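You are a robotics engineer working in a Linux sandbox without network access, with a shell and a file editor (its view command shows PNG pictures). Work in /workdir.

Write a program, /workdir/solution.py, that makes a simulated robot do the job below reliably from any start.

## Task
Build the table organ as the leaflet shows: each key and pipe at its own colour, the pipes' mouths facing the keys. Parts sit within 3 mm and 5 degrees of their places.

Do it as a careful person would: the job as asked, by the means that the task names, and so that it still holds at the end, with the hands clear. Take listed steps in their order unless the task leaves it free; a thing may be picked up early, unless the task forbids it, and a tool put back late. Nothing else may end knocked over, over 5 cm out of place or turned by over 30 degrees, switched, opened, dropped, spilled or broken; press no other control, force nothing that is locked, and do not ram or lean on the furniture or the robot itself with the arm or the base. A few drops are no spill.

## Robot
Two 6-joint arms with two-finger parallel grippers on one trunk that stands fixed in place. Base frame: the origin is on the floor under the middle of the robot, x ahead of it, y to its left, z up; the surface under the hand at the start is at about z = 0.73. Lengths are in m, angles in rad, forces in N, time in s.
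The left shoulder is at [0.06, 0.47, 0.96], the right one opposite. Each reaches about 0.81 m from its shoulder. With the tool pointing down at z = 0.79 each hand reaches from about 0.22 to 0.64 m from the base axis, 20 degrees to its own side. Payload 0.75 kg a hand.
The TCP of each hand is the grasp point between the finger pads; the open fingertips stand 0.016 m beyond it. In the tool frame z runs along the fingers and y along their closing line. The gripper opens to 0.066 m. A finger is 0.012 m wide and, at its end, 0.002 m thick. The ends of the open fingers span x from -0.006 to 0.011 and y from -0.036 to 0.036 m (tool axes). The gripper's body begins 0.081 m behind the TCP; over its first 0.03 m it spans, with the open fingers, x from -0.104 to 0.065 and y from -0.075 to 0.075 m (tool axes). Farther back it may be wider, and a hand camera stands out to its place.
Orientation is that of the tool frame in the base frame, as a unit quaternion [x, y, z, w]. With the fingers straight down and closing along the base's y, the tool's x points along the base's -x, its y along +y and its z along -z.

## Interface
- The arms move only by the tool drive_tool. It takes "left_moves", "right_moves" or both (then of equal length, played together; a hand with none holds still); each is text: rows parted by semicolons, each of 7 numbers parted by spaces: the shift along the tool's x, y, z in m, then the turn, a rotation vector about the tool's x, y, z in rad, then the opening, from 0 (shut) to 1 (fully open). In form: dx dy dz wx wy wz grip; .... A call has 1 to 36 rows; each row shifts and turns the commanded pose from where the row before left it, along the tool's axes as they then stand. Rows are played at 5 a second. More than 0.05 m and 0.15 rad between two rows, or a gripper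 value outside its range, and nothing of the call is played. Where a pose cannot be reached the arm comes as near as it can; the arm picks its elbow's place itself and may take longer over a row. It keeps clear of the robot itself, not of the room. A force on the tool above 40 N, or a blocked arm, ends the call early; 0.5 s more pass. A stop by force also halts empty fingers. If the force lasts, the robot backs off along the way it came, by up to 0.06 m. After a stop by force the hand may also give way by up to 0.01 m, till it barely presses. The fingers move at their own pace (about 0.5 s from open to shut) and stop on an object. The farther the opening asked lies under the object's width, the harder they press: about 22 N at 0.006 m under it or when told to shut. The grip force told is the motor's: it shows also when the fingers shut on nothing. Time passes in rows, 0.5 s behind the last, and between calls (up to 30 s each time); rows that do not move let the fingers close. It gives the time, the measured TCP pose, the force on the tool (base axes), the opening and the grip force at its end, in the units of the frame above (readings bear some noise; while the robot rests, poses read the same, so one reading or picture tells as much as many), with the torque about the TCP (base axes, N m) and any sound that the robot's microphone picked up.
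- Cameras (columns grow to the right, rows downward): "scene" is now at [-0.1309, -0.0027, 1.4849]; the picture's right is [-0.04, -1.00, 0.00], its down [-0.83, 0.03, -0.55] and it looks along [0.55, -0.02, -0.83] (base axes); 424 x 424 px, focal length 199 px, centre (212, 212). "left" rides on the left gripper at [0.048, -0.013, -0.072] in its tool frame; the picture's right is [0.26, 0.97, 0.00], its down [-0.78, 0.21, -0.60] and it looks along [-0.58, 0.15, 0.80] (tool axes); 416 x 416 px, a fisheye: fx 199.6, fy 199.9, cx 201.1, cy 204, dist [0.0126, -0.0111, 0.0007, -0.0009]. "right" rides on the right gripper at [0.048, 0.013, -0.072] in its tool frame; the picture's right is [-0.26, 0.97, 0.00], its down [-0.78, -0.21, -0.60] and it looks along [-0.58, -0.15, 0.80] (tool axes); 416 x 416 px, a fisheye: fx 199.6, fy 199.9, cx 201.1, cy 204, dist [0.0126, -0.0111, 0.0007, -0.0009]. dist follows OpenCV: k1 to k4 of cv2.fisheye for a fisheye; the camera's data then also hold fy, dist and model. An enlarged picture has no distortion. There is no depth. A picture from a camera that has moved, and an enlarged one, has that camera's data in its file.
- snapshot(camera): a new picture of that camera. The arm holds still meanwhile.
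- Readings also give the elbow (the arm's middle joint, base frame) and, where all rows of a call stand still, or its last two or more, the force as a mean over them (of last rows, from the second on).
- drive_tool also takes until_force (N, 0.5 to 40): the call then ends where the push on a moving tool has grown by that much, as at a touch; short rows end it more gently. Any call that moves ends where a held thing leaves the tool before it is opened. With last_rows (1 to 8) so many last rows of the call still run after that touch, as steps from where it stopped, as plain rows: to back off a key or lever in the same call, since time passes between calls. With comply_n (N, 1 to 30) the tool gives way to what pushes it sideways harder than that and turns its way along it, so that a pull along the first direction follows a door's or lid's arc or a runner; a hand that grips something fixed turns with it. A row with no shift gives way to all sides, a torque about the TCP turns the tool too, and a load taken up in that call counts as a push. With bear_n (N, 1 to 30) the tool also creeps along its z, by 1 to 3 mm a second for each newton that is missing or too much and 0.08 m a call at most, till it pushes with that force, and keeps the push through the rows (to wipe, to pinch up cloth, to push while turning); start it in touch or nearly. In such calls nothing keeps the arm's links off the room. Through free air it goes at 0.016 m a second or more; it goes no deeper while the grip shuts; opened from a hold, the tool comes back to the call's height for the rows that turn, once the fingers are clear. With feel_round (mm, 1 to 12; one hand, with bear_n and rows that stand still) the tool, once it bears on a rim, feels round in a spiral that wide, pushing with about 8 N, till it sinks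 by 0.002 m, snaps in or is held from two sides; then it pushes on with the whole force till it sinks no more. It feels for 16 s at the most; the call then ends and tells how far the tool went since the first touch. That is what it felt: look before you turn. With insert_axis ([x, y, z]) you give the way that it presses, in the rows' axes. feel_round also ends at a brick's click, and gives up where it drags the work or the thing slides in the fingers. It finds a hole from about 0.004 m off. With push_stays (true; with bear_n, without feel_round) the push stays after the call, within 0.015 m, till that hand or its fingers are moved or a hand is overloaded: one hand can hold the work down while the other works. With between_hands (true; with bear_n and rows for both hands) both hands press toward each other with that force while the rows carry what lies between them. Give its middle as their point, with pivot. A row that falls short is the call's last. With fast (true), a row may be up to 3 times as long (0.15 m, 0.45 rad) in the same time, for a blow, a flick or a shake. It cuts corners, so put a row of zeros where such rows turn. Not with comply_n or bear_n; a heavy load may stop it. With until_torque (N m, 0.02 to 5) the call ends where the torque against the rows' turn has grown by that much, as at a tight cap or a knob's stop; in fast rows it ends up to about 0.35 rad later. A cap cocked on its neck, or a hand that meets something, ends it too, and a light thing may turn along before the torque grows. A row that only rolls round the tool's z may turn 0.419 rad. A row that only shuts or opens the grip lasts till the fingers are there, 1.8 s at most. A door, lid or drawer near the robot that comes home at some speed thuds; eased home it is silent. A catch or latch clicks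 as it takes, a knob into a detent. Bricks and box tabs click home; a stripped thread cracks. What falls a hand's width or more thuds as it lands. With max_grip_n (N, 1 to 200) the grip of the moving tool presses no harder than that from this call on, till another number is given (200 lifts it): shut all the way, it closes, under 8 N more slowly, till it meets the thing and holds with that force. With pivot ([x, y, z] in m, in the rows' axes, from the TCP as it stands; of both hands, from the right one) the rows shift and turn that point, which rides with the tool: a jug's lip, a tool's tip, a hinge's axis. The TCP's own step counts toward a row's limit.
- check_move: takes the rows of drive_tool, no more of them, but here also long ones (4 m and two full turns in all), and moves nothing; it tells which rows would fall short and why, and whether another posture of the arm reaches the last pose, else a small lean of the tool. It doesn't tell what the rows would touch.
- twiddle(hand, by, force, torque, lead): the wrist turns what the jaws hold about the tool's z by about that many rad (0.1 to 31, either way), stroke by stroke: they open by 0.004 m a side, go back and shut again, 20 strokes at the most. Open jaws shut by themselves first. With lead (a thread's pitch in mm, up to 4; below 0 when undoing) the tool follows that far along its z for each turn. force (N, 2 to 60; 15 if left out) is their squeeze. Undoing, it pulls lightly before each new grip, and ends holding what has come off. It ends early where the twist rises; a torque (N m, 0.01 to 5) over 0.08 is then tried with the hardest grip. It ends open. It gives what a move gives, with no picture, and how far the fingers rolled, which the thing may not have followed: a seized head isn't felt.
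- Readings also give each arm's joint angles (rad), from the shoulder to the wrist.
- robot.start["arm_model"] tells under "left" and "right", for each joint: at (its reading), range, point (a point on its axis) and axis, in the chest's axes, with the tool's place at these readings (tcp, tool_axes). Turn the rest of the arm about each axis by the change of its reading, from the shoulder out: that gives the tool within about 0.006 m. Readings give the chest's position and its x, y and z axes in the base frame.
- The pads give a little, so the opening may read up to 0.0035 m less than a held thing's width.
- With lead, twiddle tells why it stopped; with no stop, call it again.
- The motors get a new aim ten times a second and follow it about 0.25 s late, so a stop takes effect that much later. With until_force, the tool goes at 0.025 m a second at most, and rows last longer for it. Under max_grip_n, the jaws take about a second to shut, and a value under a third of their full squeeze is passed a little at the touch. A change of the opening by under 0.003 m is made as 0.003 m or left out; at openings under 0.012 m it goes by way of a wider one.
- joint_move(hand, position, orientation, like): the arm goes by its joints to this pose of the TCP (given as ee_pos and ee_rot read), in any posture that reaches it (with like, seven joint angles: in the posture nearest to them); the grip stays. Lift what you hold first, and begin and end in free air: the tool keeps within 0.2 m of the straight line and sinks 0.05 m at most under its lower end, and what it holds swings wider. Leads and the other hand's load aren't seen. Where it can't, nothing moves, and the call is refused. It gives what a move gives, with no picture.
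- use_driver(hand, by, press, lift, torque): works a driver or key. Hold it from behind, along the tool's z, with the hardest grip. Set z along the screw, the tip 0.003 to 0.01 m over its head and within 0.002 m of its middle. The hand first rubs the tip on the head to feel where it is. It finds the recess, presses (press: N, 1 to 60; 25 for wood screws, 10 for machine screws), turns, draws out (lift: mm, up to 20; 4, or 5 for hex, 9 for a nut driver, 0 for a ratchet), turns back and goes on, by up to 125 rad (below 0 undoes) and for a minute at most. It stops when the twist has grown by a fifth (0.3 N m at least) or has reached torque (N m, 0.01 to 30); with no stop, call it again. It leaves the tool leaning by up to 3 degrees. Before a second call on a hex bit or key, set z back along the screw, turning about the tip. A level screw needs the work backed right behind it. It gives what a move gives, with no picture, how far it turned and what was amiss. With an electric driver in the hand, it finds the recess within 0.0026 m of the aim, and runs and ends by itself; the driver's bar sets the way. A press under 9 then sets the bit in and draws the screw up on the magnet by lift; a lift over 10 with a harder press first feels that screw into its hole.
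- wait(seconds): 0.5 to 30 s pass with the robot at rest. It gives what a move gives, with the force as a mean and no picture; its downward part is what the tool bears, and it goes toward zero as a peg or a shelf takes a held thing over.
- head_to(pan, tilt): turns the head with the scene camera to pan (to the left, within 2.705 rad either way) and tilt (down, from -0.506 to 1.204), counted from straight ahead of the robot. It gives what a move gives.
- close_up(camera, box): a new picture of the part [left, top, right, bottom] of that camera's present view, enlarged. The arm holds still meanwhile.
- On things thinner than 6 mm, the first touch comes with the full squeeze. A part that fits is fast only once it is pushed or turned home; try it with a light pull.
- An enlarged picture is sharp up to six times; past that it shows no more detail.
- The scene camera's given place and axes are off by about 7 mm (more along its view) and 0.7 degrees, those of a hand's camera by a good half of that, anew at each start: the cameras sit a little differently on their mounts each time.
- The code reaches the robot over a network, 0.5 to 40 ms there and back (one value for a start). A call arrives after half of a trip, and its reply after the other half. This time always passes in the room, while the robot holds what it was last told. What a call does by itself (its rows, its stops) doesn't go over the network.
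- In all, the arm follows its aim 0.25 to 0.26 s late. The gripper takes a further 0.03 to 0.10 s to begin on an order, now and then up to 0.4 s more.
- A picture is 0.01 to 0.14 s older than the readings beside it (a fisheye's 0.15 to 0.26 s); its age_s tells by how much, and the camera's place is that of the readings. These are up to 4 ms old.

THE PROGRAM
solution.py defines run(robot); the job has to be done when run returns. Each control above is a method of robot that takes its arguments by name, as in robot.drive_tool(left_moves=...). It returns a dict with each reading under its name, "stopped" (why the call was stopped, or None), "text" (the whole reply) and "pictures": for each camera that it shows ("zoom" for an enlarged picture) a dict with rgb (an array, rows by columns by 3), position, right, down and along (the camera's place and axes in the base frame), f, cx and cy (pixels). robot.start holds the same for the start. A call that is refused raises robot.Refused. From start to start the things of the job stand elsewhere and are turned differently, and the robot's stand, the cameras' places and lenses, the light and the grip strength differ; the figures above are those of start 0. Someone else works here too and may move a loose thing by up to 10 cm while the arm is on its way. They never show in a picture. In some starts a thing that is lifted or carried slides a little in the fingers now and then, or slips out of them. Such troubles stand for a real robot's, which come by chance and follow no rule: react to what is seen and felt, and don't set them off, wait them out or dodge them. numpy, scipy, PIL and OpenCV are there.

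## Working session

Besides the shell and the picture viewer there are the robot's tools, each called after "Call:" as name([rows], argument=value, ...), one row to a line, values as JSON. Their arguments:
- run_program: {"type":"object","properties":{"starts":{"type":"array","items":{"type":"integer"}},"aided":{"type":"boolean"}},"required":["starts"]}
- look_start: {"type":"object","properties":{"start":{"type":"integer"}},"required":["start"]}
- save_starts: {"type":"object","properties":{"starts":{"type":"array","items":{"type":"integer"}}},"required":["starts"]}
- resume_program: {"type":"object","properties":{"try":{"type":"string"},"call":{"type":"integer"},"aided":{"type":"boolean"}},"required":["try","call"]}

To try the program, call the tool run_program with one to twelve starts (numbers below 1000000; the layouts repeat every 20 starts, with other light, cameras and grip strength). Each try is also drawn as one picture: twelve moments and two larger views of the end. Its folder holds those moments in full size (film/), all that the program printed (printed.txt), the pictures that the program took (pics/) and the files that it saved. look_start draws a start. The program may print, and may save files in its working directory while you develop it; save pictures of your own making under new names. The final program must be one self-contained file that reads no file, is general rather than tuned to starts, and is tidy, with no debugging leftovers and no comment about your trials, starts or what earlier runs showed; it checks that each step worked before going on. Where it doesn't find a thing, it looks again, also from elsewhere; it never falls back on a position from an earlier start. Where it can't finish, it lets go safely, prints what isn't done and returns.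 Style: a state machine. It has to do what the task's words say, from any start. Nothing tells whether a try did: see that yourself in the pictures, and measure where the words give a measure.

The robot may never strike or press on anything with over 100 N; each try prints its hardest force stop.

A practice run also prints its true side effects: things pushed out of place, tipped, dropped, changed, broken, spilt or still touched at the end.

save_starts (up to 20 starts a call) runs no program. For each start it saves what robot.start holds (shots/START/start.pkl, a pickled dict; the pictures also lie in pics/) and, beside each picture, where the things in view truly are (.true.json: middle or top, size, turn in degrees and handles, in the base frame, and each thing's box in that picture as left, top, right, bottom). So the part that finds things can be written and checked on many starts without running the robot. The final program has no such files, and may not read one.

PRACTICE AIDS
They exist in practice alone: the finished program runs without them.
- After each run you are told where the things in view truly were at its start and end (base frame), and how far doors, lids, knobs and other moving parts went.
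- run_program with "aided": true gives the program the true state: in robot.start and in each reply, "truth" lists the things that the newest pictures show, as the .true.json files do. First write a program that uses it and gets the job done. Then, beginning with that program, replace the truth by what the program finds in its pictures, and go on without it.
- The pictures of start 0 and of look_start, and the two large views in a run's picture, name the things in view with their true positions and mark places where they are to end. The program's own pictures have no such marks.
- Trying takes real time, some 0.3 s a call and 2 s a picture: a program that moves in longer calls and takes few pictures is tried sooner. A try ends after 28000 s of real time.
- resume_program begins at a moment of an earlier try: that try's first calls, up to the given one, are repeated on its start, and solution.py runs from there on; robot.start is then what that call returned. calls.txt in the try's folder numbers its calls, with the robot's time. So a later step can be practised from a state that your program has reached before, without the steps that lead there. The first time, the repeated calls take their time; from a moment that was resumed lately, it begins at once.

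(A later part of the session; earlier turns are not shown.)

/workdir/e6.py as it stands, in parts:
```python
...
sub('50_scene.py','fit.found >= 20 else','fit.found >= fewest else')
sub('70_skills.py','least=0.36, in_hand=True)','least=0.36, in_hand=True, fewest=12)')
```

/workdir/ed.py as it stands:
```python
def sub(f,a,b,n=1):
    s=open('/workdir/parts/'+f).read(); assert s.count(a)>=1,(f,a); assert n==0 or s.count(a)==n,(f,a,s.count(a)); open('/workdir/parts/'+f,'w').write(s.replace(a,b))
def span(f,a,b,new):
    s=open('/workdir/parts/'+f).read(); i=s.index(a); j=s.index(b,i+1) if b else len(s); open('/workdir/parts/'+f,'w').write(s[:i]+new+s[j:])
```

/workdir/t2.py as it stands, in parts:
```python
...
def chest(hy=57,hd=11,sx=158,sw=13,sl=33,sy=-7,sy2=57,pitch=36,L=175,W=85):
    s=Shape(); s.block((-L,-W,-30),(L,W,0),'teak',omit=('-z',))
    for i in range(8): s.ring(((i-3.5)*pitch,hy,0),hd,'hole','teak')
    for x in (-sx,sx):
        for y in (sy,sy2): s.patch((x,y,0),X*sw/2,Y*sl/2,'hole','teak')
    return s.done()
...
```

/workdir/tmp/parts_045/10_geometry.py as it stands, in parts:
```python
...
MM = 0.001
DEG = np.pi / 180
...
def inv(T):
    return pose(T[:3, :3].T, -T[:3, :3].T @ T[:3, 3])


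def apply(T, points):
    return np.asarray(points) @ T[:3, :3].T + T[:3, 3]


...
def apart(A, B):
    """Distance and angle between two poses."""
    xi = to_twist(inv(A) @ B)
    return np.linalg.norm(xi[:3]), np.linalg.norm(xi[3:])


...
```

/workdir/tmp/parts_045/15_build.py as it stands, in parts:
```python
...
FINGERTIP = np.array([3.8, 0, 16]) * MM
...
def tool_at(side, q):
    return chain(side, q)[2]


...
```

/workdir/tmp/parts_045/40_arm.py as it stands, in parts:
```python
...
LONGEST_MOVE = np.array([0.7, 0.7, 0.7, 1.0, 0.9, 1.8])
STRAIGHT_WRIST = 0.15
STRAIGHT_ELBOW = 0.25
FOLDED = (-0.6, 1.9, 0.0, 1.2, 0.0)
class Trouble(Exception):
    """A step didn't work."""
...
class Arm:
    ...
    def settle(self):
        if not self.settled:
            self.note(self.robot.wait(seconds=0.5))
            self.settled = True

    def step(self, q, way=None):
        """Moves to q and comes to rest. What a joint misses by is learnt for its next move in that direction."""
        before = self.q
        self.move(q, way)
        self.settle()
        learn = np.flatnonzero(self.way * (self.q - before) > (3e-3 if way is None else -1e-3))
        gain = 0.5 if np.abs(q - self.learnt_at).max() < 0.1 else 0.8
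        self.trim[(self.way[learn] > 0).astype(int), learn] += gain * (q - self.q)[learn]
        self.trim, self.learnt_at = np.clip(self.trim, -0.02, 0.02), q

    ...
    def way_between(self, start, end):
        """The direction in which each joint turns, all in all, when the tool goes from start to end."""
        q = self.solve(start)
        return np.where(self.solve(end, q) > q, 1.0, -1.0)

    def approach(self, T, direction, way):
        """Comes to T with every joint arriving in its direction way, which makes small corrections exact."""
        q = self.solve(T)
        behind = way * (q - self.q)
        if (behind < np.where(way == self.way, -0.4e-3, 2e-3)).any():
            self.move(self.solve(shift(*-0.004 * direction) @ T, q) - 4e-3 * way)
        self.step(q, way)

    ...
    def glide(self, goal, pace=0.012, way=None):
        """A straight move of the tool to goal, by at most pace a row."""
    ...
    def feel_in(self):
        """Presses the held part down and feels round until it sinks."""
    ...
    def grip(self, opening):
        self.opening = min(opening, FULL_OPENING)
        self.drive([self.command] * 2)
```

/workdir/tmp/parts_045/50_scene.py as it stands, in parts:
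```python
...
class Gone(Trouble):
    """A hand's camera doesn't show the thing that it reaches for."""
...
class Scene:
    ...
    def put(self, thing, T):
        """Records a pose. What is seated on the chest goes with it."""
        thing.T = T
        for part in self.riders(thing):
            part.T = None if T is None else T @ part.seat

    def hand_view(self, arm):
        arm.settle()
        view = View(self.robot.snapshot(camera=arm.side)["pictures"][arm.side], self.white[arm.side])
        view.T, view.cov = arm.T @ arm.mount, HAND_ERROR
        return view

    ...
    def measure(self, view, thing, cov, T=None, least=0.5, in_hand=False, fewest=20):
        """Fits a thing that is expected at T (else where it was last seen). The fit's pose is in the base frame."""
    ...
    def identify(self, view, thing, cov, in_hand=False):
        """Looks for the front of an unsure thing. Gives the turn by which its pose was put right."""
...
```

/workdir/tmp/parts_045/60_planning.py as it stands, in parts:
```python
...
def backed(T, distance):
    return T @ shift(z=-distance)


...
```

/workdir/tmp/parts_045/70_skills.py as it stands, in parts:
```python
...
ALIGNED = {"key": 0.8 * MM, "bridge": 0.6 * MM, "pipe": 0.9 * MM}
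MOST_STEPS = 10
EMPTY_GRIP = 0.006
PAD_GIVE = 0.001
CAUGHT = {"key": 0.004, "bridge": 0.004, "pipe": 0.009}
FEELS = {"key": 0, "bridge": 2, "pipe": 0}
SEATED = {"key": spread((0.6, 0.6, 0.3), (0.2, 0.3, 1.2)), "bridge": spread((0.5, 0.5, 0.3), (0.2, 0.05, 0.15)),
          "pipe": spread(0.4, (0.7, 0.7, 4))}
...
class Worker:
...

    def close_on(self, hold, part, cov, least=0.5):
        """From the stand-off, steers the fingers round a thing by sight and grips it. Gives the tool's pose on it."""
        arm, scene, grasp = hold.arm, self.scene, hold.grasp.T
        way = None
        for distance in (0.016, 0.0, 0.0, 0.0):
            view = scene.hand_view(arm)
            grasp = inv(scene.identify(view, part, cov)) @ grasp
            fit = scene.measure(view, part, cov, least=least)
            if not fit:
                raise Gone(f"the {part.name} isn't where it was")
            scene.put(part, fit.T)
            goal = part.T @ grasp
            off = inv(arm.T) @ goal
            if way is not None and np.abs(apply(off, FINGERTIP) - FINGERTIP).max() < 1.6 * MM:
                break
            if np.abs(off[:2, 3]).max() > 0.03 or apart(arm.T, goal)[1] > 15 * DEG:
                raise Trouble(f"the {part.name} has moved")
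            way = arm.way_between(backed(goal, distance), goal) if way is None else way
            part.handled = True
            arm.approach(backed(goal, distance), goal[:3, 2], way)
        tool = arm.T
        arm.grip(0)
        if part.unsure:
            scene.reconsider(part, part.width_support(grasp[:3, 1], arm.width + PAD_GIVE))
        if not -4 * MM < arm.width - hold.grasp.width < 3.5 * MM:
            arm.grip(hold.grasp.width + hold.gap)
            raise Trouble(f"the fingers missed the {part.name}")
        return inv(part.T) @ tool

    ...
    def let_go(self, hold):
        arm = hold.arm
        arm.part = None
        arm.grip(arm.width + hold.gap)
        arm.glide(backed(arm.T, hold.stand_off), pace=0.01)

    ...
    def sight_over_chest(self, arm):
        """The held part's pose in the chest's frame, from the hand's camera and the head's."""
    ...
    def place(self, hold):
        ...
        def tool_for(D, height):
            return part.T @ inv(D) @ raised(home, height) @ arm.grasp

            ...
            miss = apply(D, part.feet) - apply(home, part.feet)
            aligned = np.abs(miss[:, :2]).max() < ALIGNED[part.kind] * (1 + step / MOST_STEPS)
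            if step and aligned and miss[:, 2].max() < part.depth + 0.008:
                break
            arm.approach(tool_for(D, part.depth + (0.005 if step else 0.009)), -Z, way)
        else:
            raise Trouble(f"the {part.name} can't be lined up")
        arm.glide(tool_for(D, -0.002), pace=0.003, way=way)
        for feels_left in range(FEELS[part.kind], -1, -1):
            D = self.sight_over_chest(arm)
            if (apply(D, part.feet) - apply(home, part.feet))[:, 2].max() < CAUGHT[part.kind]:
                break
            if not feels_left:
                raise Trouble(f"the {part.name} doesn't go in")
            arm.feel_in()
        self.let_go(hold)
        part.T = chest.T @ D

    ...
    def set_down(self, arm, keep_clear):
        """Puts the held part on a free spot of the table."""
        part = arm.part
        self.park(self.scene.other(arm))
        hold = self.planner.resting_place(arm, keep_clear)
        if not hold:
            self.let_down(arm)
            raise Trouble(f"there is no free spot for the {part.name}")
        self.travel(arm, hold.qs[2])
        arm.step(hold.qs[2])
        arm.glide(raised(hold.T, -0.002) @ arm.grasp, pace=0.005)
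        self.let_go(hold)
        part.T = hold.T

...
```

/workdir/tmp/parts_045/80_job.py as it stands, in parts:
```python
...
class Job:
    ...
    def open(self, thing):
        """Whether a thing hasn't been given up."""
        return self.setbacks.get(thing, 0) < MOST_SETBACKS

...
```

```bash
cd /workdir && cat parts/60_planning.py
```

```text
# ---------------------------------------------------------------- planning

STAND_OFFS = (0.05, 0.08)
HOVER = 0.022
PICK_GAPS = (0.016, 0.011, 0.007)
RELEASE_GAPS = (0.014, 0.009, 0.005)
SWAP_GAP = 0.014
SWAP_COST = 1.1
BODIES_APART = 0.15
DETOUR_COST = 3.0
NO_WAY = (np.inf, None, [])
KEEP_BONUS = 0.5
UPWARD_EXITS = [(0, 0, 0.05), (-0.04, 0, 0.17)]
SIDEWAYS_EXITS = [(0.08, 0, 0.03), (-0.08, 0, 0.03), (0, 0.08, 0.03), (0, -0.08, 0.03)]
LEAST_OUTREACH = 0.09
PARKING = (0.25, 0.62, 1.12)
BEARABLE, EASY = 2.2, 1.25
PULLS = np.arange(0.02, 0.25, 0.02)
PULL_SPARE = 0.03
WALL_GAP = 0.007
MOST_DROP = 0.008
STRADDLE_COST = 2.0
CHEST_GYRATION = 0.15


def strain(q):
    """How awkward a posture is: a stretched elbow, a straight wrist, a joint near its limit."""
    tight = np.maximum(0, np.maximum(q - HIGHEST, LOWEST - q) + 0.2)
    return 5 * max(0, 0.95 - q[2]) ** 2 + 12 * max(0, 0.55 - abs(q[4])) ** 2 + 8 * (tight ** 2).sum()


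def posture_for(side, poses, slack=0.0):
    """The least strained joint angles for a row of nearby poses, with their strain; or None."""
    best = None
    rows = [postures(side, poses[0])]
    if not any(allowed(q, slack * RESERVE) for q in rows[0]):
        return None
    rows += [postures(side, T) for T in poses[1:]]
    for qs in zip(*rows):
        if all(allowed(q, slack * RESERVE) and abs(q[4]) > 0.25 - 0.1 * slack and np.abs(q - qs[0]).max() < 0.8 + slack / 2
               and outreach(q) > LEAST_OUTREACH for q in qs):
            cost = max(strain(q) for q in qs)
            if best is None or cost < best[0]:
                best = cost, qs
    return best


def backed(T, distance):
    return T @ shift(z=-distance)


class Hold:
    """An arm's grasp of a part that is at the pose T. Postures: at the part, backed off from it, and raised with it."""

    def __init__(self, arm, grasp, T, qs=(), gap=SWAP_GAP, stand_off=STAND_OFFS[0], cost=0.0):
        self.arm, self.grasp, self.T, self.qs = arm, grasp, T, qs
        self.gap, self.stand_off, self.cost = gap, stand_off, cost


def holds(arms, grasps, T, obstacles, gaps, lift, slack=0.0):
    """The ways in which the arms can hold a part at T, come and go, and raise it by lift. slack is the share of the margins given up."""
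    found, keep = [], 1 - slack
    for grasp in grasps:
        tool = T @ grasp.T
        able = [arm for arm in arms if any(allowed(q, slack * RESERVE) for q in postures(arm.side, tool))]
        fingers = finger_points(grasp.width + gaps[0])
        stand_off = able and next((d for d in STAND_OFFS if obstacles.clearance(apply(backed(tool, d), fingers), 0.01) > 0.007 * keep), 0)
        if not stand_off:
            continue
        leeways = [obstacles.clearance(apply(tool, finger_track(grasp.width + gap, stand_off)), min(gap / 2, 0.005)) for gap in gaps]
        widest = int(np.argmax(leeways))
        for arm in able if leeways[widest] > (0.4 - 2 * slack) * MM else ():
            best = posture_for(arm.side, [tool, backed(tool, stand_off), raised(tool, lift)], slack)
            room = best and min(arm_room(arm.side, q, HAND_POINTS, obstacles, 0.025) for q in best[1])
            if best and room > 0.006 * keep:
                tightness = (1 - room / 0.025) ** 2 + 2 * (1 - leeways[widest] / 0.005) ** 2 + 0.1 * widest + 10 * (stand_off - STAND_OFFS[0])
                found.append(Hold(arm, grasp, T, best[1], gaps[widest], stand_off, best[0] + tightness + grasp.cost / 2))
    return sorted(found, key=lambda h: h.cost)


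def careful(found, pipes):
    """Holds, the best first. A pipe that the fingers brush stays leaning, so it costs much to come near one."""
    for hold in found:
        fingers = np.vstack([finger_points(hold.grasp.width + gap) for gap in (0, hold.gap)])
        hold.cost += 16 * (1 - max(0, pipes.clearance(apply(hold.T @ hold.grasp.T, fingers), 0.0075)) / 0.0075) ** 2
    return sorted(found, key=lambda h: h.cost)


def hooks(hold, part, others):
    """Whether a part or the fingers on it, as they are lifted, catch on something that reaches over them."""
    points = apply(hold.T, np.vstack([part.surface, apply(hold.grasp.T, finger_points(hold.grasp.width))]))
    return any(others.clearance(points + height * Z, 0.001) < 0 for height in np.arange(0.01, lift_for(part), 0.006))


def column(points):
    """Some points, with the room just over them and that under them on the table."""
    return np.vstack([points, points + 0.025 * Z, points * (1, 1, 0) + (TABLE + 0.01) * Z])


def room_between(given, taken):
    """The clearance of two hands on one part, also as each of them comes or goes."""
    relative = inv(given.T) @ taken.T
    closed = HAND_BODY.grown(0.012) + finger_boxes(given.width + SWAP_GAP)
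    points = np.vstack([finger_points(taken.width + SWAP_GAP), HAND_POINTS])
    return min(closed.clearance(apply(T, points), 0.03) for T in (relative, backed(relative, 0.03), shift(z=0.03) @ relative))


def can_meet(given, taken):
    return np.linalg.norm(given.body - taken.body) > BODIES_APART and room_between(given, taken) > 0.014


def built(parts, chest_T):
    """The solids of parts in their places."""
    return sum((part.shape.boxes.moved(chest_T @ part.homes[0]) for part in parts), Boxes())


def lift_for(part):
    return 0.055 if part.kind == "pipe" else 0.045


def trailed(T, handle, step):
    """The pose of the chest at T after a point of it has been drawn by step over the table."""
    for _ in range(8):
        lever = T[:3, :3] @ handle
        turn = np.cross(lever, step / 8)[2] / (lever @ lever + CHEST_GYRATION ** 2)
        T = shift(*step / 8) @ T @ flat(*handle, turn) @ shift(*-handle)
    return T


class Planner:
    """Chooses grasps, hand-overs and paths."""

    def __init__(self, scene):
        self.scene = scene
        self.rng = np.random.default_rng(1)
        self.lenses = {side: View(scene.robot.start["pictures"][side], scene.white[side]) for side in SIDES}

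    def still(self, *but):
        return self.scene.obstacles(*self.scene.arms, *but)

    def pipes(self, *but):
        return sum((p.boxes() for p in self.scene.parts if p.kind == "pipe" and p not in but), Boxes())

    def picks(self, part, *but, T=None, slack=0.0):
        T = part.T if T is None else T
        grasps = part.grasps + (part.spare if tilt_of(T) > 30 * DEG else [])
        found = holds(self.scene.arms, grasps, T, self.still(part, *but), PICK_GAPS, lift_for(part), slack)
        others = sum((p.boxes() for p in self.scene.loose()[1:-1] if p not in (part, *but)), Boxes())
        return careful([hold for hold in found if slack or not hooks(hold, part, others)], self.pipes(part, *but))

    def touches(self, pipe):
        """The ways to hold a pipe where it stands, with no need to lift it."""
        return careful(holds(self.scene.arms, pipe.grasps, pipe.T, self.still(pipe), PICK_GAPS, 0.0, slack=0.5), self.pipes(pipe))

    def lying_in(self, room, *but):
        """The loose parts that reach into some boxes."""
        return [p for p in self.scene.loose()[1:-1] if p not in but and p.T is not None and room.clearance(apply(p.T, p.surface)) < 0.015]

    def places(self, part, arms, grasps, slack=0.0, more_pipes=Boxes()):
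        obstacles = self.still(part) + more_pipes
        found = [hold for home in part.homes for hold in
                 holds(arms, grasps, self.scene.chest.T @ home, obstacles, RELEASE_GAPS, part.depth + HOVER, slack)]
        for hold in found:
            hold.cost += np.log1p((self.blur(part, hold) / MM) ** 2)
        return careful(found, self.pipes(part) + more_pipes)

    def first_pipe(self, pipes):
        """Which of some pipes to set in first: the first of the order that is easiest as a whole."""
        scene = self.scene

        @cache
        def effort(pipe, before):
            near = scene.by_distance(pipe.T[:3, 3])[0]
            places = self.places(pipe, scene.arms, pipe.square, more_pipes=built(before, scene.chest.T))
            neighbours = sum(apart(p.homes[0], pipe.homes[0])[0] < 0.04 for p in scene.parts if p in before or p.seat is not None)
            return min((hold.cost + SWAP_COST * (hold.arm is not near) for hold in places), default=100) + 1.5 * (neighbours > 1)

        return min(permutations(pipes), key=lambda order: sum(effort(p, frozenset(order[:k])) ** 2 for k, p in enumerate(order)))[0]

    def blur(self, part, hold):
        """How badly the hand's camera can tell where the held part's feet are on the chest."""
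        side, chest = hold.arm.side, self.scene.chest
        tool = inv(CAMERA_MOUNTS[side])
        held = tool @ inv(hold.grasp.T)
        base = held @ inv(raised(hold.T, part.depth)) @ chest.T
        fingers = finger_boxes(hold.grasp.width).moved(tool)
        cov = 0
        for shape, T, prior, cover in ((part.shape, held, carried(IN_HAND, inv(hold.grasp.T)), fingers),
                                       (self.scene.shape_of(chest), base, carried(HAND_ERROR, base), fingers + part.shape.boxes.moved(held))):
            line = Outline(self.lenses[side], shape, T, cover, spacing=9.0)
            J = edge_jacobian(self.lenses[side], line, T) * np.sqrt(line.weight * (line.inner != line.outer))[:, None]
            cov += carried(np.linalg.inv(J.T @ J + np.linalg.inv(prior)), inv(T) @ held)
        return max(np.sqrt(np.trace(carried(cov, shift(*foot))[:2, :2])) for foot in part.feet)

    def swap(self, part, giver, given, taker, taken):
        """Where two arms can hold a part at once with these grasps: the giver's and the taker's Hold, or None."""
        if not can_meet(given, taken):
            return None
        middle = (given.T[:3, 3] + taken.T[:3, 3]) / 2
        inward = [np.array([0.3, 0.8 * SIDES[arm.side], -0.5]) for arm in (giver, taker)]
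        facing = Rotation.align_vectors(inward + [X], [given.T[:3, 2], taken.T[:3, 2], given.T[:3, 0]], (1, 1, 0.01))[0]
        obstacles, found = self.still(part), []
        for _ in range(60):
            R = (Rotation.from_rotvec(self.rng.normal(0, (0.3, 0.7, 0.3))) * facing).as_matrix()
            T = pose(R, self.rng.uniform((0.32, -0.12, 0.93), (0.45, 0.12, 1.12)) - R @ middle)
            both = [posture_for(arm.side, [T @ g.T, backed(T @ g.T, 0.06)]) for arm, g in ((giver, given), (taker, taken))]
            if None not in both:
                found.append((both[0][0] + both[1][0] + 3 * (apply(T, middle)[2] - 0.93), T, both[0][1], both[1][1]))
        for cost, T, mine, theirs in sorted(found, key=lambda f: f[0])[:12]:
            limbs = arm_boxes(giver.side, mine[0], given.width).only(slice(-2, None)) + HAND_BODY.grown(-0.005).moved(T @ given.T)
            if (obstacles.clearance(apply(T, part.surface)) > 0.035
                    and all(arm_room(giver.side, q, HAND_POINTS, obstacles, 0.04) > 0.035 for q in mine)
                    and all(arm_room(taker.side, q, HAND_POINTS, obstacles + limbs, 0.04) > 0.035 for q in theirs)):
                cost += 1 - room_between(given, taken) / 0.03 + taken.cost / 2
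                return Hold(giver, given, T, mine, cost=cost / 2), Hold(taker, taken, T, theirs)
        return None

    def swap_toward(self, part, starts, ends):
        """The cheapest way from a start to an end on the other arm: its cost, the start and the hand-over; or None."""
        pairs = [(a.cost + b.cost, a, b) for a in starts for b in ends if a.arm is not b.arm]
        best = None
        for cost, a, b in sorted(pairs, key=lambda pair: pair[0]):
            if best and cost + SWAP_COST > best[0] - 0.5:
                break
            meeting = self.swap(part, a.arm, a.grasp, b.arm, b.grasp)
            if meeting and (best is None or cost + SWAP_COST + meeting[0].cost < best[0]):
                best = cost + SWAP_COST + meeting[0].cost, a, meeting
        return best

    def round_trip(self, part, start, ends):
        """Like swap_toward, by way of the other hand, for the ends on the same arm as the start."""
        arm, helper = start.arm, self.scene.other(start.arm)
        ends, grasps = [end for end in ends if end.arm is arm][:12], part.square + (part.spare if part.kind == "pipe" else [])
        vias = [Hold(helper, grasp, part.T, cost=grasp.cost / 4) for grasp in grasps if not grasp.leans and can_meet(start.grasp, grasp)]
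        for _ in range(4):
            back = self.swap_toward(part, vias, ends)
            if not back:
                break
            meeting = self.swap(part, arm, start.grasp, helper, back[1].grasp)
            if meeting:
                return start.cost + back[0] + meeting[0].cost + SWAP_COST, start, meeting
            vias.remove(back[1])
        return None

    def cheapest(self, part, starts, ends, best):
        """The cost, the start and the first hand-over of a way to one of the ends that beats the best one so far; else that one."""
        if ends and best[0] > starts[0].cost + ends[0].cost + SWAP_COST:
            best = min(best, self.swap_toward(part, starts, ends) or NO_WAY, key=lambda way: way[0])
        if ends and best[0] > starts[0].cost + ends[0].cost + 2 * SWAP_COST + 1:
            best = min(best, self.round_trip(part, starts[0], ends) or NO_WAY, key=lambda way: way[0])
        return best

    def best_start(self, part, picks, places):
        """The square pick from which a part gets to one of the places most easily, or None."""
        square = [pick for pick in picks if not pick.grasp.leans]
        direct = [(a.cost + b.cost, a, [b]) for a in square for b in places if a.arm is b.arm and a.grasp is b.grasp]
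        return self.cheapest(part, square, places, min(direct + [NO_WAY], key=lambda way: way[0]))[1] if square else None

    def first_hold(self, part, picks):
        """How to pick a part up. If no good grasp leads to its place, it is taken as it comes, to be laid down anew."""
        places = self.places(part, self.scene.arms, part.square)
        if not places:
            raise Trouble(f"no hand can reach the place of the {part.name}")
        easiest = next((pick for pick in picks if not pick.grasp.leans), None)
        if not easiest or easiest.cost > picks[0].cost + 2 * SWAP_COST:
            return picks[0]
        start = self.best_start(part, picks, places)
        return start if start and start.cost < easiest.cost + DETOUR_COST else easiest

    def next_holds(self, arm):
        """For a held part: its Hold at its place, or the two Holds of a hand-over (perhaps the first of two), or none."""
        part = arm.part
        now = Hold(arm, Grasp(arm.grasp, arm.width, arm.planned.cost), part.T)
        direct = [(hold.cost - KEEP_BONUS, now, [hold]) for hold in self.places(part, [arm], [now.grasp], slack=0.5)]
        best = (direct + [NO_WAY])[0]
        return (best if best[0] < SWAP_COST else self.cheapest(part, [now], self.places(part, self.scene.arms, part.square), best))[2]

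    def free_spots(self, arm, part, grasp, keep_clear):
        """Holds that set a part down between level fingers, as near to a way of resting and to the table as the grasp allows."""
        obstacles, fingers = self.still(part) + keep_clear, apply(grasp.T, finger_points(grasp.width + PICK_GAPS[0]))
        others, eye = obstacles.only(slice(1, None)), inv(self.scene.head.T)
        cover, line = self.scene.solids(part, *self.scene.arms).moved(eye), part.squared(grasp.T)[:3, 1]
        ways = [(part.falls, lean) for lean in (0, 25, 50)] if part.kind == "pipe" else [(part.rests, 0), (part.falls, 0)]
        for rests, lean in ways:
            found = []
            for _ in range(8000):
                if len(found) == 40:
                    break
                yaw, spin = self.rng.uniform(-np.pi, np.pi, 2)
                R = Rz(yaw) @ Rx(lean * DEG) @ Rz(spin) @ rests[self.rng.integers(len(rests))].T[:3, :3]
                low, high = part.extent(pose(R))
                lowest = np.clip((fingers @ R[2]).min() - 0.002, low[2] - MOST_DROP, low[2])
                T = pose(R, (*self.rng.uniform(*self.scene.table - (low[:2], high[:2])), TABLE - lowest))
                points = apply(T, part.surface)
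                if abs(R[2] @ line) < 0.3 and others.clearance(points) > 0.015 and cover.hide(apply(eye, points)).mean() < 0.1:
                    found += holds([arm], [grasp], T, obstacles, PICK_GAPS[:1], lift_for(part))
            for hold in found:
                room = others.clearance(column(apply(hold.T, part.surface)))
                hold.cost += 1.5 - 30 * room + STRADDLE_COST * (room < 0.005)
            if found:
                return sorted(found, key=lambda h: h.cost + apart(h.T, part.T)[0])
        return []

    def resting_place(self, arm, keep_clear):
        """A Hold that sets the held part down, if possible where it leaves room for others and can be taken on; or None."""
        part = arm.part
        spots = self.free_spots(arm, part, Grasp(arm.grasp, arm.width), keep_clear)
        if not spots:
            return None
        for other in self.lying_in(keep_clear):
            wanted = [apply(spot.T, other.surface) for pick in self.picks(other, part)[:2]
                      for spot in self.free_spots(pick.arm, other, pick.grasp.square, keep_clear)]
            left = [sum(part.shape.boxes.moved(spot.T).clearance(points) > 0.02 for points in wanted) for spot in spots]
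            spots = [spot for spot, count in zip(spots, left) if count >= max(left) / 2]
        places = self.places(part, self.scene.arms, part.square)
        hopeful = (spot for spot in spots[:20] if places and self.best_start(part, self.picks(part, T=spot.T), places))
        return next(hopeful, spots[0])

    def aside_hold(self, part, keep_clear):
        """How to pick a part up so that it can be set down elsewhere."""
        picks = self.picks(part)
        options = [(pick.cost + spot.cost + 10 * tilt_of(spot.T), pick)
                   for arm in self.scene.arms for pick in [p for p in picks if p.arm is arm][:3]
                   for spot in self.free_spots(arm, part, pick.grasp.square, keep_clear)[:1]]
        if not options:
            raise Trouble(f"the {part.name} can't be moved out of the way")
        return min(options, key=lambda option: option[0])[1]

    def within_reach(self, chest_T, effort):
        """Whether, with the chest at chest_T, no part still to come costs more than effort. Worked out by taking the organ apart."""
        scene, rest = self.scene, list(self.scene.parts)
        fixed = self.still(scene.chest, *rest) + scene.chest.shape.boxes.moved(chest_T)

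        def easy(part):
            others = [p for p in rest if p is not part]
            around = fixed + built(others, chest_T) + self.pipes(*rest)
            pipes = built([p for p in others if p.kind == "pipe"], chest_T)
            return any(hold.cost < effort for home in part.homes for grasp in part.square for hold in
                       careful(holds(scene.arms, [grasp], chest_T @ home, around, RELEASE_GAPS, part.depth + HOVER), pipes))

        while rest:
            last = next((p for p in rest[::-1] if p.step == rest[-1].step and (p.seat is not None or easy(p))), None)
            if not last:
                return False
            rest.remove(last)
        return True

    def wall_holds(self, arms, grasps, T):
        sunk = self.scene.chest.shape.boxes.moved(raised(T, -0.012))
        return holds(arms, grasps, T, self.still(*self.scene.loose()[:-1]) + sunk, (WALL_GAP,), 0.0)

    def pulls(self, distance, starts):
        """The best ways to draw the chest nearer by a distance and a little more: the cost, both Holds and its pose at that distance."""
        chest, options = self.scene.chest, []
        fixed, rim = self.still(chest, *self.scene.parts), chest.surface[np.abs(chest.surface[:, 2] + 0.02) < 0.015]
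        for start, swing in product(starts, (0, -20, 20)):
            handle, line = apply(start.grasp.T, FINGERTIP), Rz(swing * DEG) @ -X
            goal = trailed(chest.T, handle, (distance + PULL_SPARE) * line)
            points = apply(goal, rim)
            if points[:, 0].min() > DECK_SHADOW and fixed.clearance(points) > 0.012:
                options += [(start.cost + end.cost + abs(swing) / 40, start, end, trailed(chest.T, handle, distance * line))
                            for end in self.wall_holds([start.arm], [start.grasp], goal) if np.abs(end.qs[0] - start.qs[0]).max() < 1.3]
        return sorted(options, key=lambda option: option[0])[:12]

    def pull(self):
        """The chest's Holds at both ends of a pull, or None if none is needed.

        It is the shortest pull that makes all places bearable, else the one that brings them nearest.
        If they are bearable already, it is a short pull that makes them easy.
        """
        chest, nearest = self.scene.chest, []
        if self.within_reach(chest.T, EASY):
            return None
        bearable, starts = self.within_reach(chest.T, BEARABLE), self.wall_holds(self.scene.arms, wall_grasps(), chest.T)
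        for distance in PULLS[:3] if bearable else PULLS:
            for cost, start, end, T in self.pulls(distance, starts):
                if self.within_reach(T, EASY if bearable else BEARABLE):
                    return start, end
                nearest.append((apply(T, chest.surface)[:, 0].max() + 0.02 * cost + 0.1 * distance, start, end))
        return min(nearest, key=lambda way: way[0])[1:] if nearest and not bearable else None

    def route(self, arm, goal, widening=0.12):
        """Joint angles by which an arm and its load get to goal with a berth that widens away from both ends."""
        obstacles, points, start = self.scene.obstacles(arm, arm.part), arm.points(), arm.q
        ends = [(q, arm_room(arm.side, q, points, obstacles, 0.04)) for q in (start, goal)]
        least_outreach = min(LEAST_OUTREACH, outreach(start)) - 0.01
        lever = np.linalg.norm(points + HAND * Z, axis=1).max()
        sweep = np.array([0.4 + lever, 0.4 + lever, FOREARM + lever, lever, lever, np.linalg.norm(points[:, :2], axis=1).max()])

        def length(path):
            return (np.abs(np.diff(path, axis=0)) @ sweep).sum()

        def spare(q):
            needed = min(0.03, *(min(room, 0.6 * room) + widening * length([q, end]) - 1e-4 for end, room in ends))
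            return min(arm_room(arm.side, q, points, obstacles, 0.055) - needed, outreach(q) - least_outreach)

        def free(a, b):
            if any(spare(a + t * (b - a)) < 0 for t in (1, 0.5, 0.25, 0.75)):
                return False
            t = 0.0
            while t < 1 and (room := spare(a + t * (b - a))) >= 0:
                t += (room + 0.008) / (length([a, b]) + 1e-6)
            return t >= 1

        def exits(q):
            T, chest = tool_at(arm.side, q), self.scene.chest.T
            steps = UPWARD_EXITS + [Rz(0 if chest is None else yaw_of(chest)) @ step for step in SIDEWAYS_EXITS]
            poses = [backed(T, 0.07), raised(backed(T, 0.05), 0.08)] + [shift(*step) @ T for step in steps]
            vias = [v for P in poses for v in postures(arm.side, P) if allowed(v, RESERVE / 2) and np.abs(v - q).max() < 1.2]
            return [[]] + [[v] for v in vias if abs(v[4]) > STRAIGHT_WRIST and free(q, v)]

        if ends[1][1] < -0.004:
            raise Trouble(f"something is where the {arm.side} arm is to go")
        if free(start, goal):
            return [goal]
        outs, ins = [[start] + e for e in exits(start)], [e + [goal] for e in exits(goal)]
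        for a, b in sorted(((a, b) for a in outs for b in ins), key=lambda p: length(p[0] + p[1])):
            if free(a[-1], b[0]):
                return a[1:] + b
        for attempt in range(150):
            via = start + self.rng.uniform(0.1, 0.9, 6) * (goal - start) + self.rng.normal(0, 0.15 + attempt / 200, 6)
            via = partway(start, np.clip(via - (0, 0.3, 0, 0, 0, 0), LOWEST + (0, 0, 0.5, 0, 0, 0), HIGHEST), 1)
            a = next((a for a in outs[::-1] if free(a[-1], via)), None)
            b = a and next((b for b in ins[::-1] if free(via, b[0])), None)
            if b:
                return a[1:] + [via] + b
        if widening > 0.01:
            return self.route(arm, goal, widening / 4)
        raise Trouble(f"the {arm.side} arm finds no free way")

    def viewpoint(self, arm, target, tilt, distance, roll=0, swing=0):
        """A free posture from which a hand's camera sees a point beside the fingers, or None."""
        heading = np.arctan2(*(target - shoulder_of(arm.side))[1::-1]) + swing * DEG
        obstacles = self.scene.obstacles(arm)
        for more_tilt, farther in ((0, 0), (12, 0), (0, 0.05), (12, 0.05), (24, 0.05), (12, 0.11), (24, 0.11), (36, 0.11)):
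            R = Rz(heading) @ Ry(-(tilt + more_tilt) * DEG) @ DOWN @ Rz(roll * DEG)
            eye = target - (distance + farther) * R @ (-0.3, 0, 0.95)
            best = posture_for(arm.side, [pose(R, eye - R @ arm.mount[:3, 3])])
            if best and arm_room(arm.side, best[1][0], arm.points(), obstacles, 0.05) > 0.045:
                return best[1][0]
        return None

    def lookout(self, part):
        """The arm and the posture from which a hand's camera best faces a part's front, wherever that may be; or None."""
        solids, options = self.scene.solids(part, *self.scene.arms), []
        for arm, tilt, swing in product(self.scene.arms, (-55, 10, 35, 55), (0, -45, 45, -90, 90)):
            q = self.viewpoint(arm, apply(part.T, part.surface.mean(0)), tilt, 0.2, swing=swing)
            if q is not None:
                eye = inv(tool_at(arm.side, q) @ arm.mount)
                facing = max(part.front.facing(eye @ T, solids.moved(eye)).mean() for T in part.likely_poses())
                options.append((min(facing, 0.7) - 0.1 * strain(q), arm, q))
        return max(options, key=lambda option: option[0])[1:] if options else None

    def calibration_postures(self, arm):
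        """Postures from which a hand's camera sees much of the chest, each unlike the ones before it."""
        chest, view, found = self.scene.chest, copy(self.lenses[arm.side]), []
        for x, tilt, roll, swing in product((-0.09, 0, 0.09), (10, 35), (0, 75, 150, -80), (-30, 0, 30)):
            q = self.viewpoint(arm, apply(chest.T, x * X), tilt, 0.19, roll, swing)
            if q is not None:
                view.T = tool_at(arm.side, q) @ arm.mount
                found.append((q, self.scene.showing(view, chest) * np.exp(-2 * strain(q))))
        chosen = []
        while found and len(chosen) < 8:
            novelty = [min((np.linalg.norm((q - c) * (2, 2, 2, 1, 1.5, 0.35)) for c in chosen), default=1) for q, _ in found]
            chosen.append(found.pop(np.argmax(np.multiply(novelty, [worth for _, worth in found])))[0])
        return chosen
```

```bash
cd /workdir && cat > e80.py <<'E'
exec(open('ed.py').read())
span('70_skills.py','    def close_on(','        tool = arm.T\n        arm.grip(0)','''    def close_on(self, hold, part, cov, least=0.5):
        """From the stand-off, steers the fingers round a thing by sight and grips it. Gives the tool's pose on it."""
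        arm, scene, grasp = hold.arm, self.scene, hold.grasp.T

        def sighted_goal():
            nonlocal grasp
            view = scene.hand_view(arm)
            grasp = inv(scene.identify(view, part, cov)) @ grasp
            fit = scene.measure(view, part, cov, least=least)
            if not fit:
                raise Gone(f"the {part.name} isn't where it was")
            scene.put(part, fit.T)
            if np.abs((inv(arm.T) @ part.T @ grasp)[:2, 3]).max() > 0.03 or apart(arm.T, part.T @ grasp)[1] > 15 * DEG:
                raise Trouble(f"the {part.name} has moved")
            return part.T @ grasp

        goal, part.handled = sighted_goal(), True
        way = arm.way_between(backed(goal, LAST_STAND_OFF), goal)
        for distance, tolerance in ((LAST_STAND_OFF, (5 * MM, max(hold.gap / 2 - 2 * MM, ON_GRASP), np.inf)), (0.0, ON_GRASP)):
            for _ in range(3):
                arm.approach(backed(goal, distance), goal[:3, 2], way)
                goal = sighted_goal()
                if (np.abs(apply(inv(arm.T) @ backed(goal, distance), FINGERTIP) - FINGERTIP) < tolerance).all():
                    break
''')
sub('70_skills.py','MOST_STEPS = 10\n','MOST_STEPS = 10\nLAST_STAND_OFF = 0.016\nON_GRASP = 1.6 * MM\n')
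sub('70_skills.py','FEELS = {"key": 0, "bridge": 2, "pipe": 0}\n','NEARLY_IN = {"key": 0.0, "bridge": np.inf, "pipe": 0.016}\n')
span('70_skills.py','        for feels_left in range(FEELS','        self.let_go(hold)\n        part.T = chest.T @ D','''        for tries_left in (2, 1, 0):
            D = self.sight_over_chest(arm)
            height = (apply(D, part.feet) - apply(home, part.feet))[:, 2].max()
            if height < CAUGHT[part.kind]:
                break
            if not tries_left or height > NEARLY_IN[part.kind]:
                raise Trouble(f"the {part.name} doesn't go in")
            if part.kind == "bridge":
                arm.feel_in()
            else:
                for goal in (tool_for(D, height + 0.001), tool_for(D, -0.002)):
                    arm.glide(goal, pace=0.003)
''')
sub('40_arm.py','''        self.settle()
        learn =''','''        self.settle()
        if (tool_at(self.side, q) - self.T)[:3, 3] @ direction > HELD_BACK:
            raise Trouble(f"the {self.side} hand has met something")
        learn =''')
sub('40_arm.py','''    def step(self, q, way=None):
        """Moves to q and comes to rest. What''','''    def step(self, q, direction, way=None):
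        """Moves to q, the tool in some direction, and comes to rest. What''')
sub('40_arm.py','self.step(q, way)','self.step(q, direction, way)')
sub('40_arm.py','STRAIGHT_WRIST = 0.15\n','HELD_BACK = 0.008\nSTRAIGHT_WRIST = 0.15\n')
sub('70_skills.py','arm.step(hold.qs[2])','arm.step(hold.qs[2], -Z)')
E
python e80.py && grep -n "step(" parts/*.py mock.py dev/*.py | head; grep -n "class Gone\|class Astray" -A3 parts/*.py; grep -n "FINGERTIP =" parts/*.py; sed -n '/def step/,/def follow/p' parts/40_arm.py
```

```text
parts/40_arm.py:153:    def step(self, q, direction, way=None):
parts/40_arm.py:184:        self.step(q, direction, way)
parts/70_skills.py:294:        arm.step(hold.qs[2], -Z)
dev/x2.py:18:        arm.glide(raised(T0,0.02),pace=.005); arm.step(arm.solve(raised(T0,0.02)))
parts/50_scene.py:24:class Astray(Trouble):
parts/50_scene.py-25-    """The chest has to be found anew."""
parts/50_scene.py-26-
parts/50_scene.py-27-
parts/50_scene.py:28:class Gone(Trouble):
parts/50_scene.py-29-    """A hand's camera doesn't show the thing that it reaches for."""
parts/50_scene.py-30-
parts/50_scene.py-31-
parts/15_build.py:12:FINGERTIP = np.array([3.8, 0, 16]) * MM
    def step(self, q, direction, way=None):
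        """Moves to q, the tool in some direction, and comes to rest. What a joint misses by is learnt for its next move in that direction."""
        before = self.q
        self.move(q, way)
        self.settle()
        if (tool_at(self.side, q) - self.T)[:3, 3] @ direction > HELD_BACK:
            raise Trouble(f"the {self.side} hand has met something")
        learn = np.flatnonzero(self.way * (self.q - before) > (3e-3 if way is None else -1e-3))
        gain = 0.5 if np.abs(q - self.learnt_at).max() < 0.1 else 0.8
        self.trim[(self.way[learn] > 0).astype(int), learn] += gain * (q - self.q)[learn]
        self.trim, self.learnt_at = np.clip(self.trim, -0.02, 0.02), q

    def follow(self, path):
```

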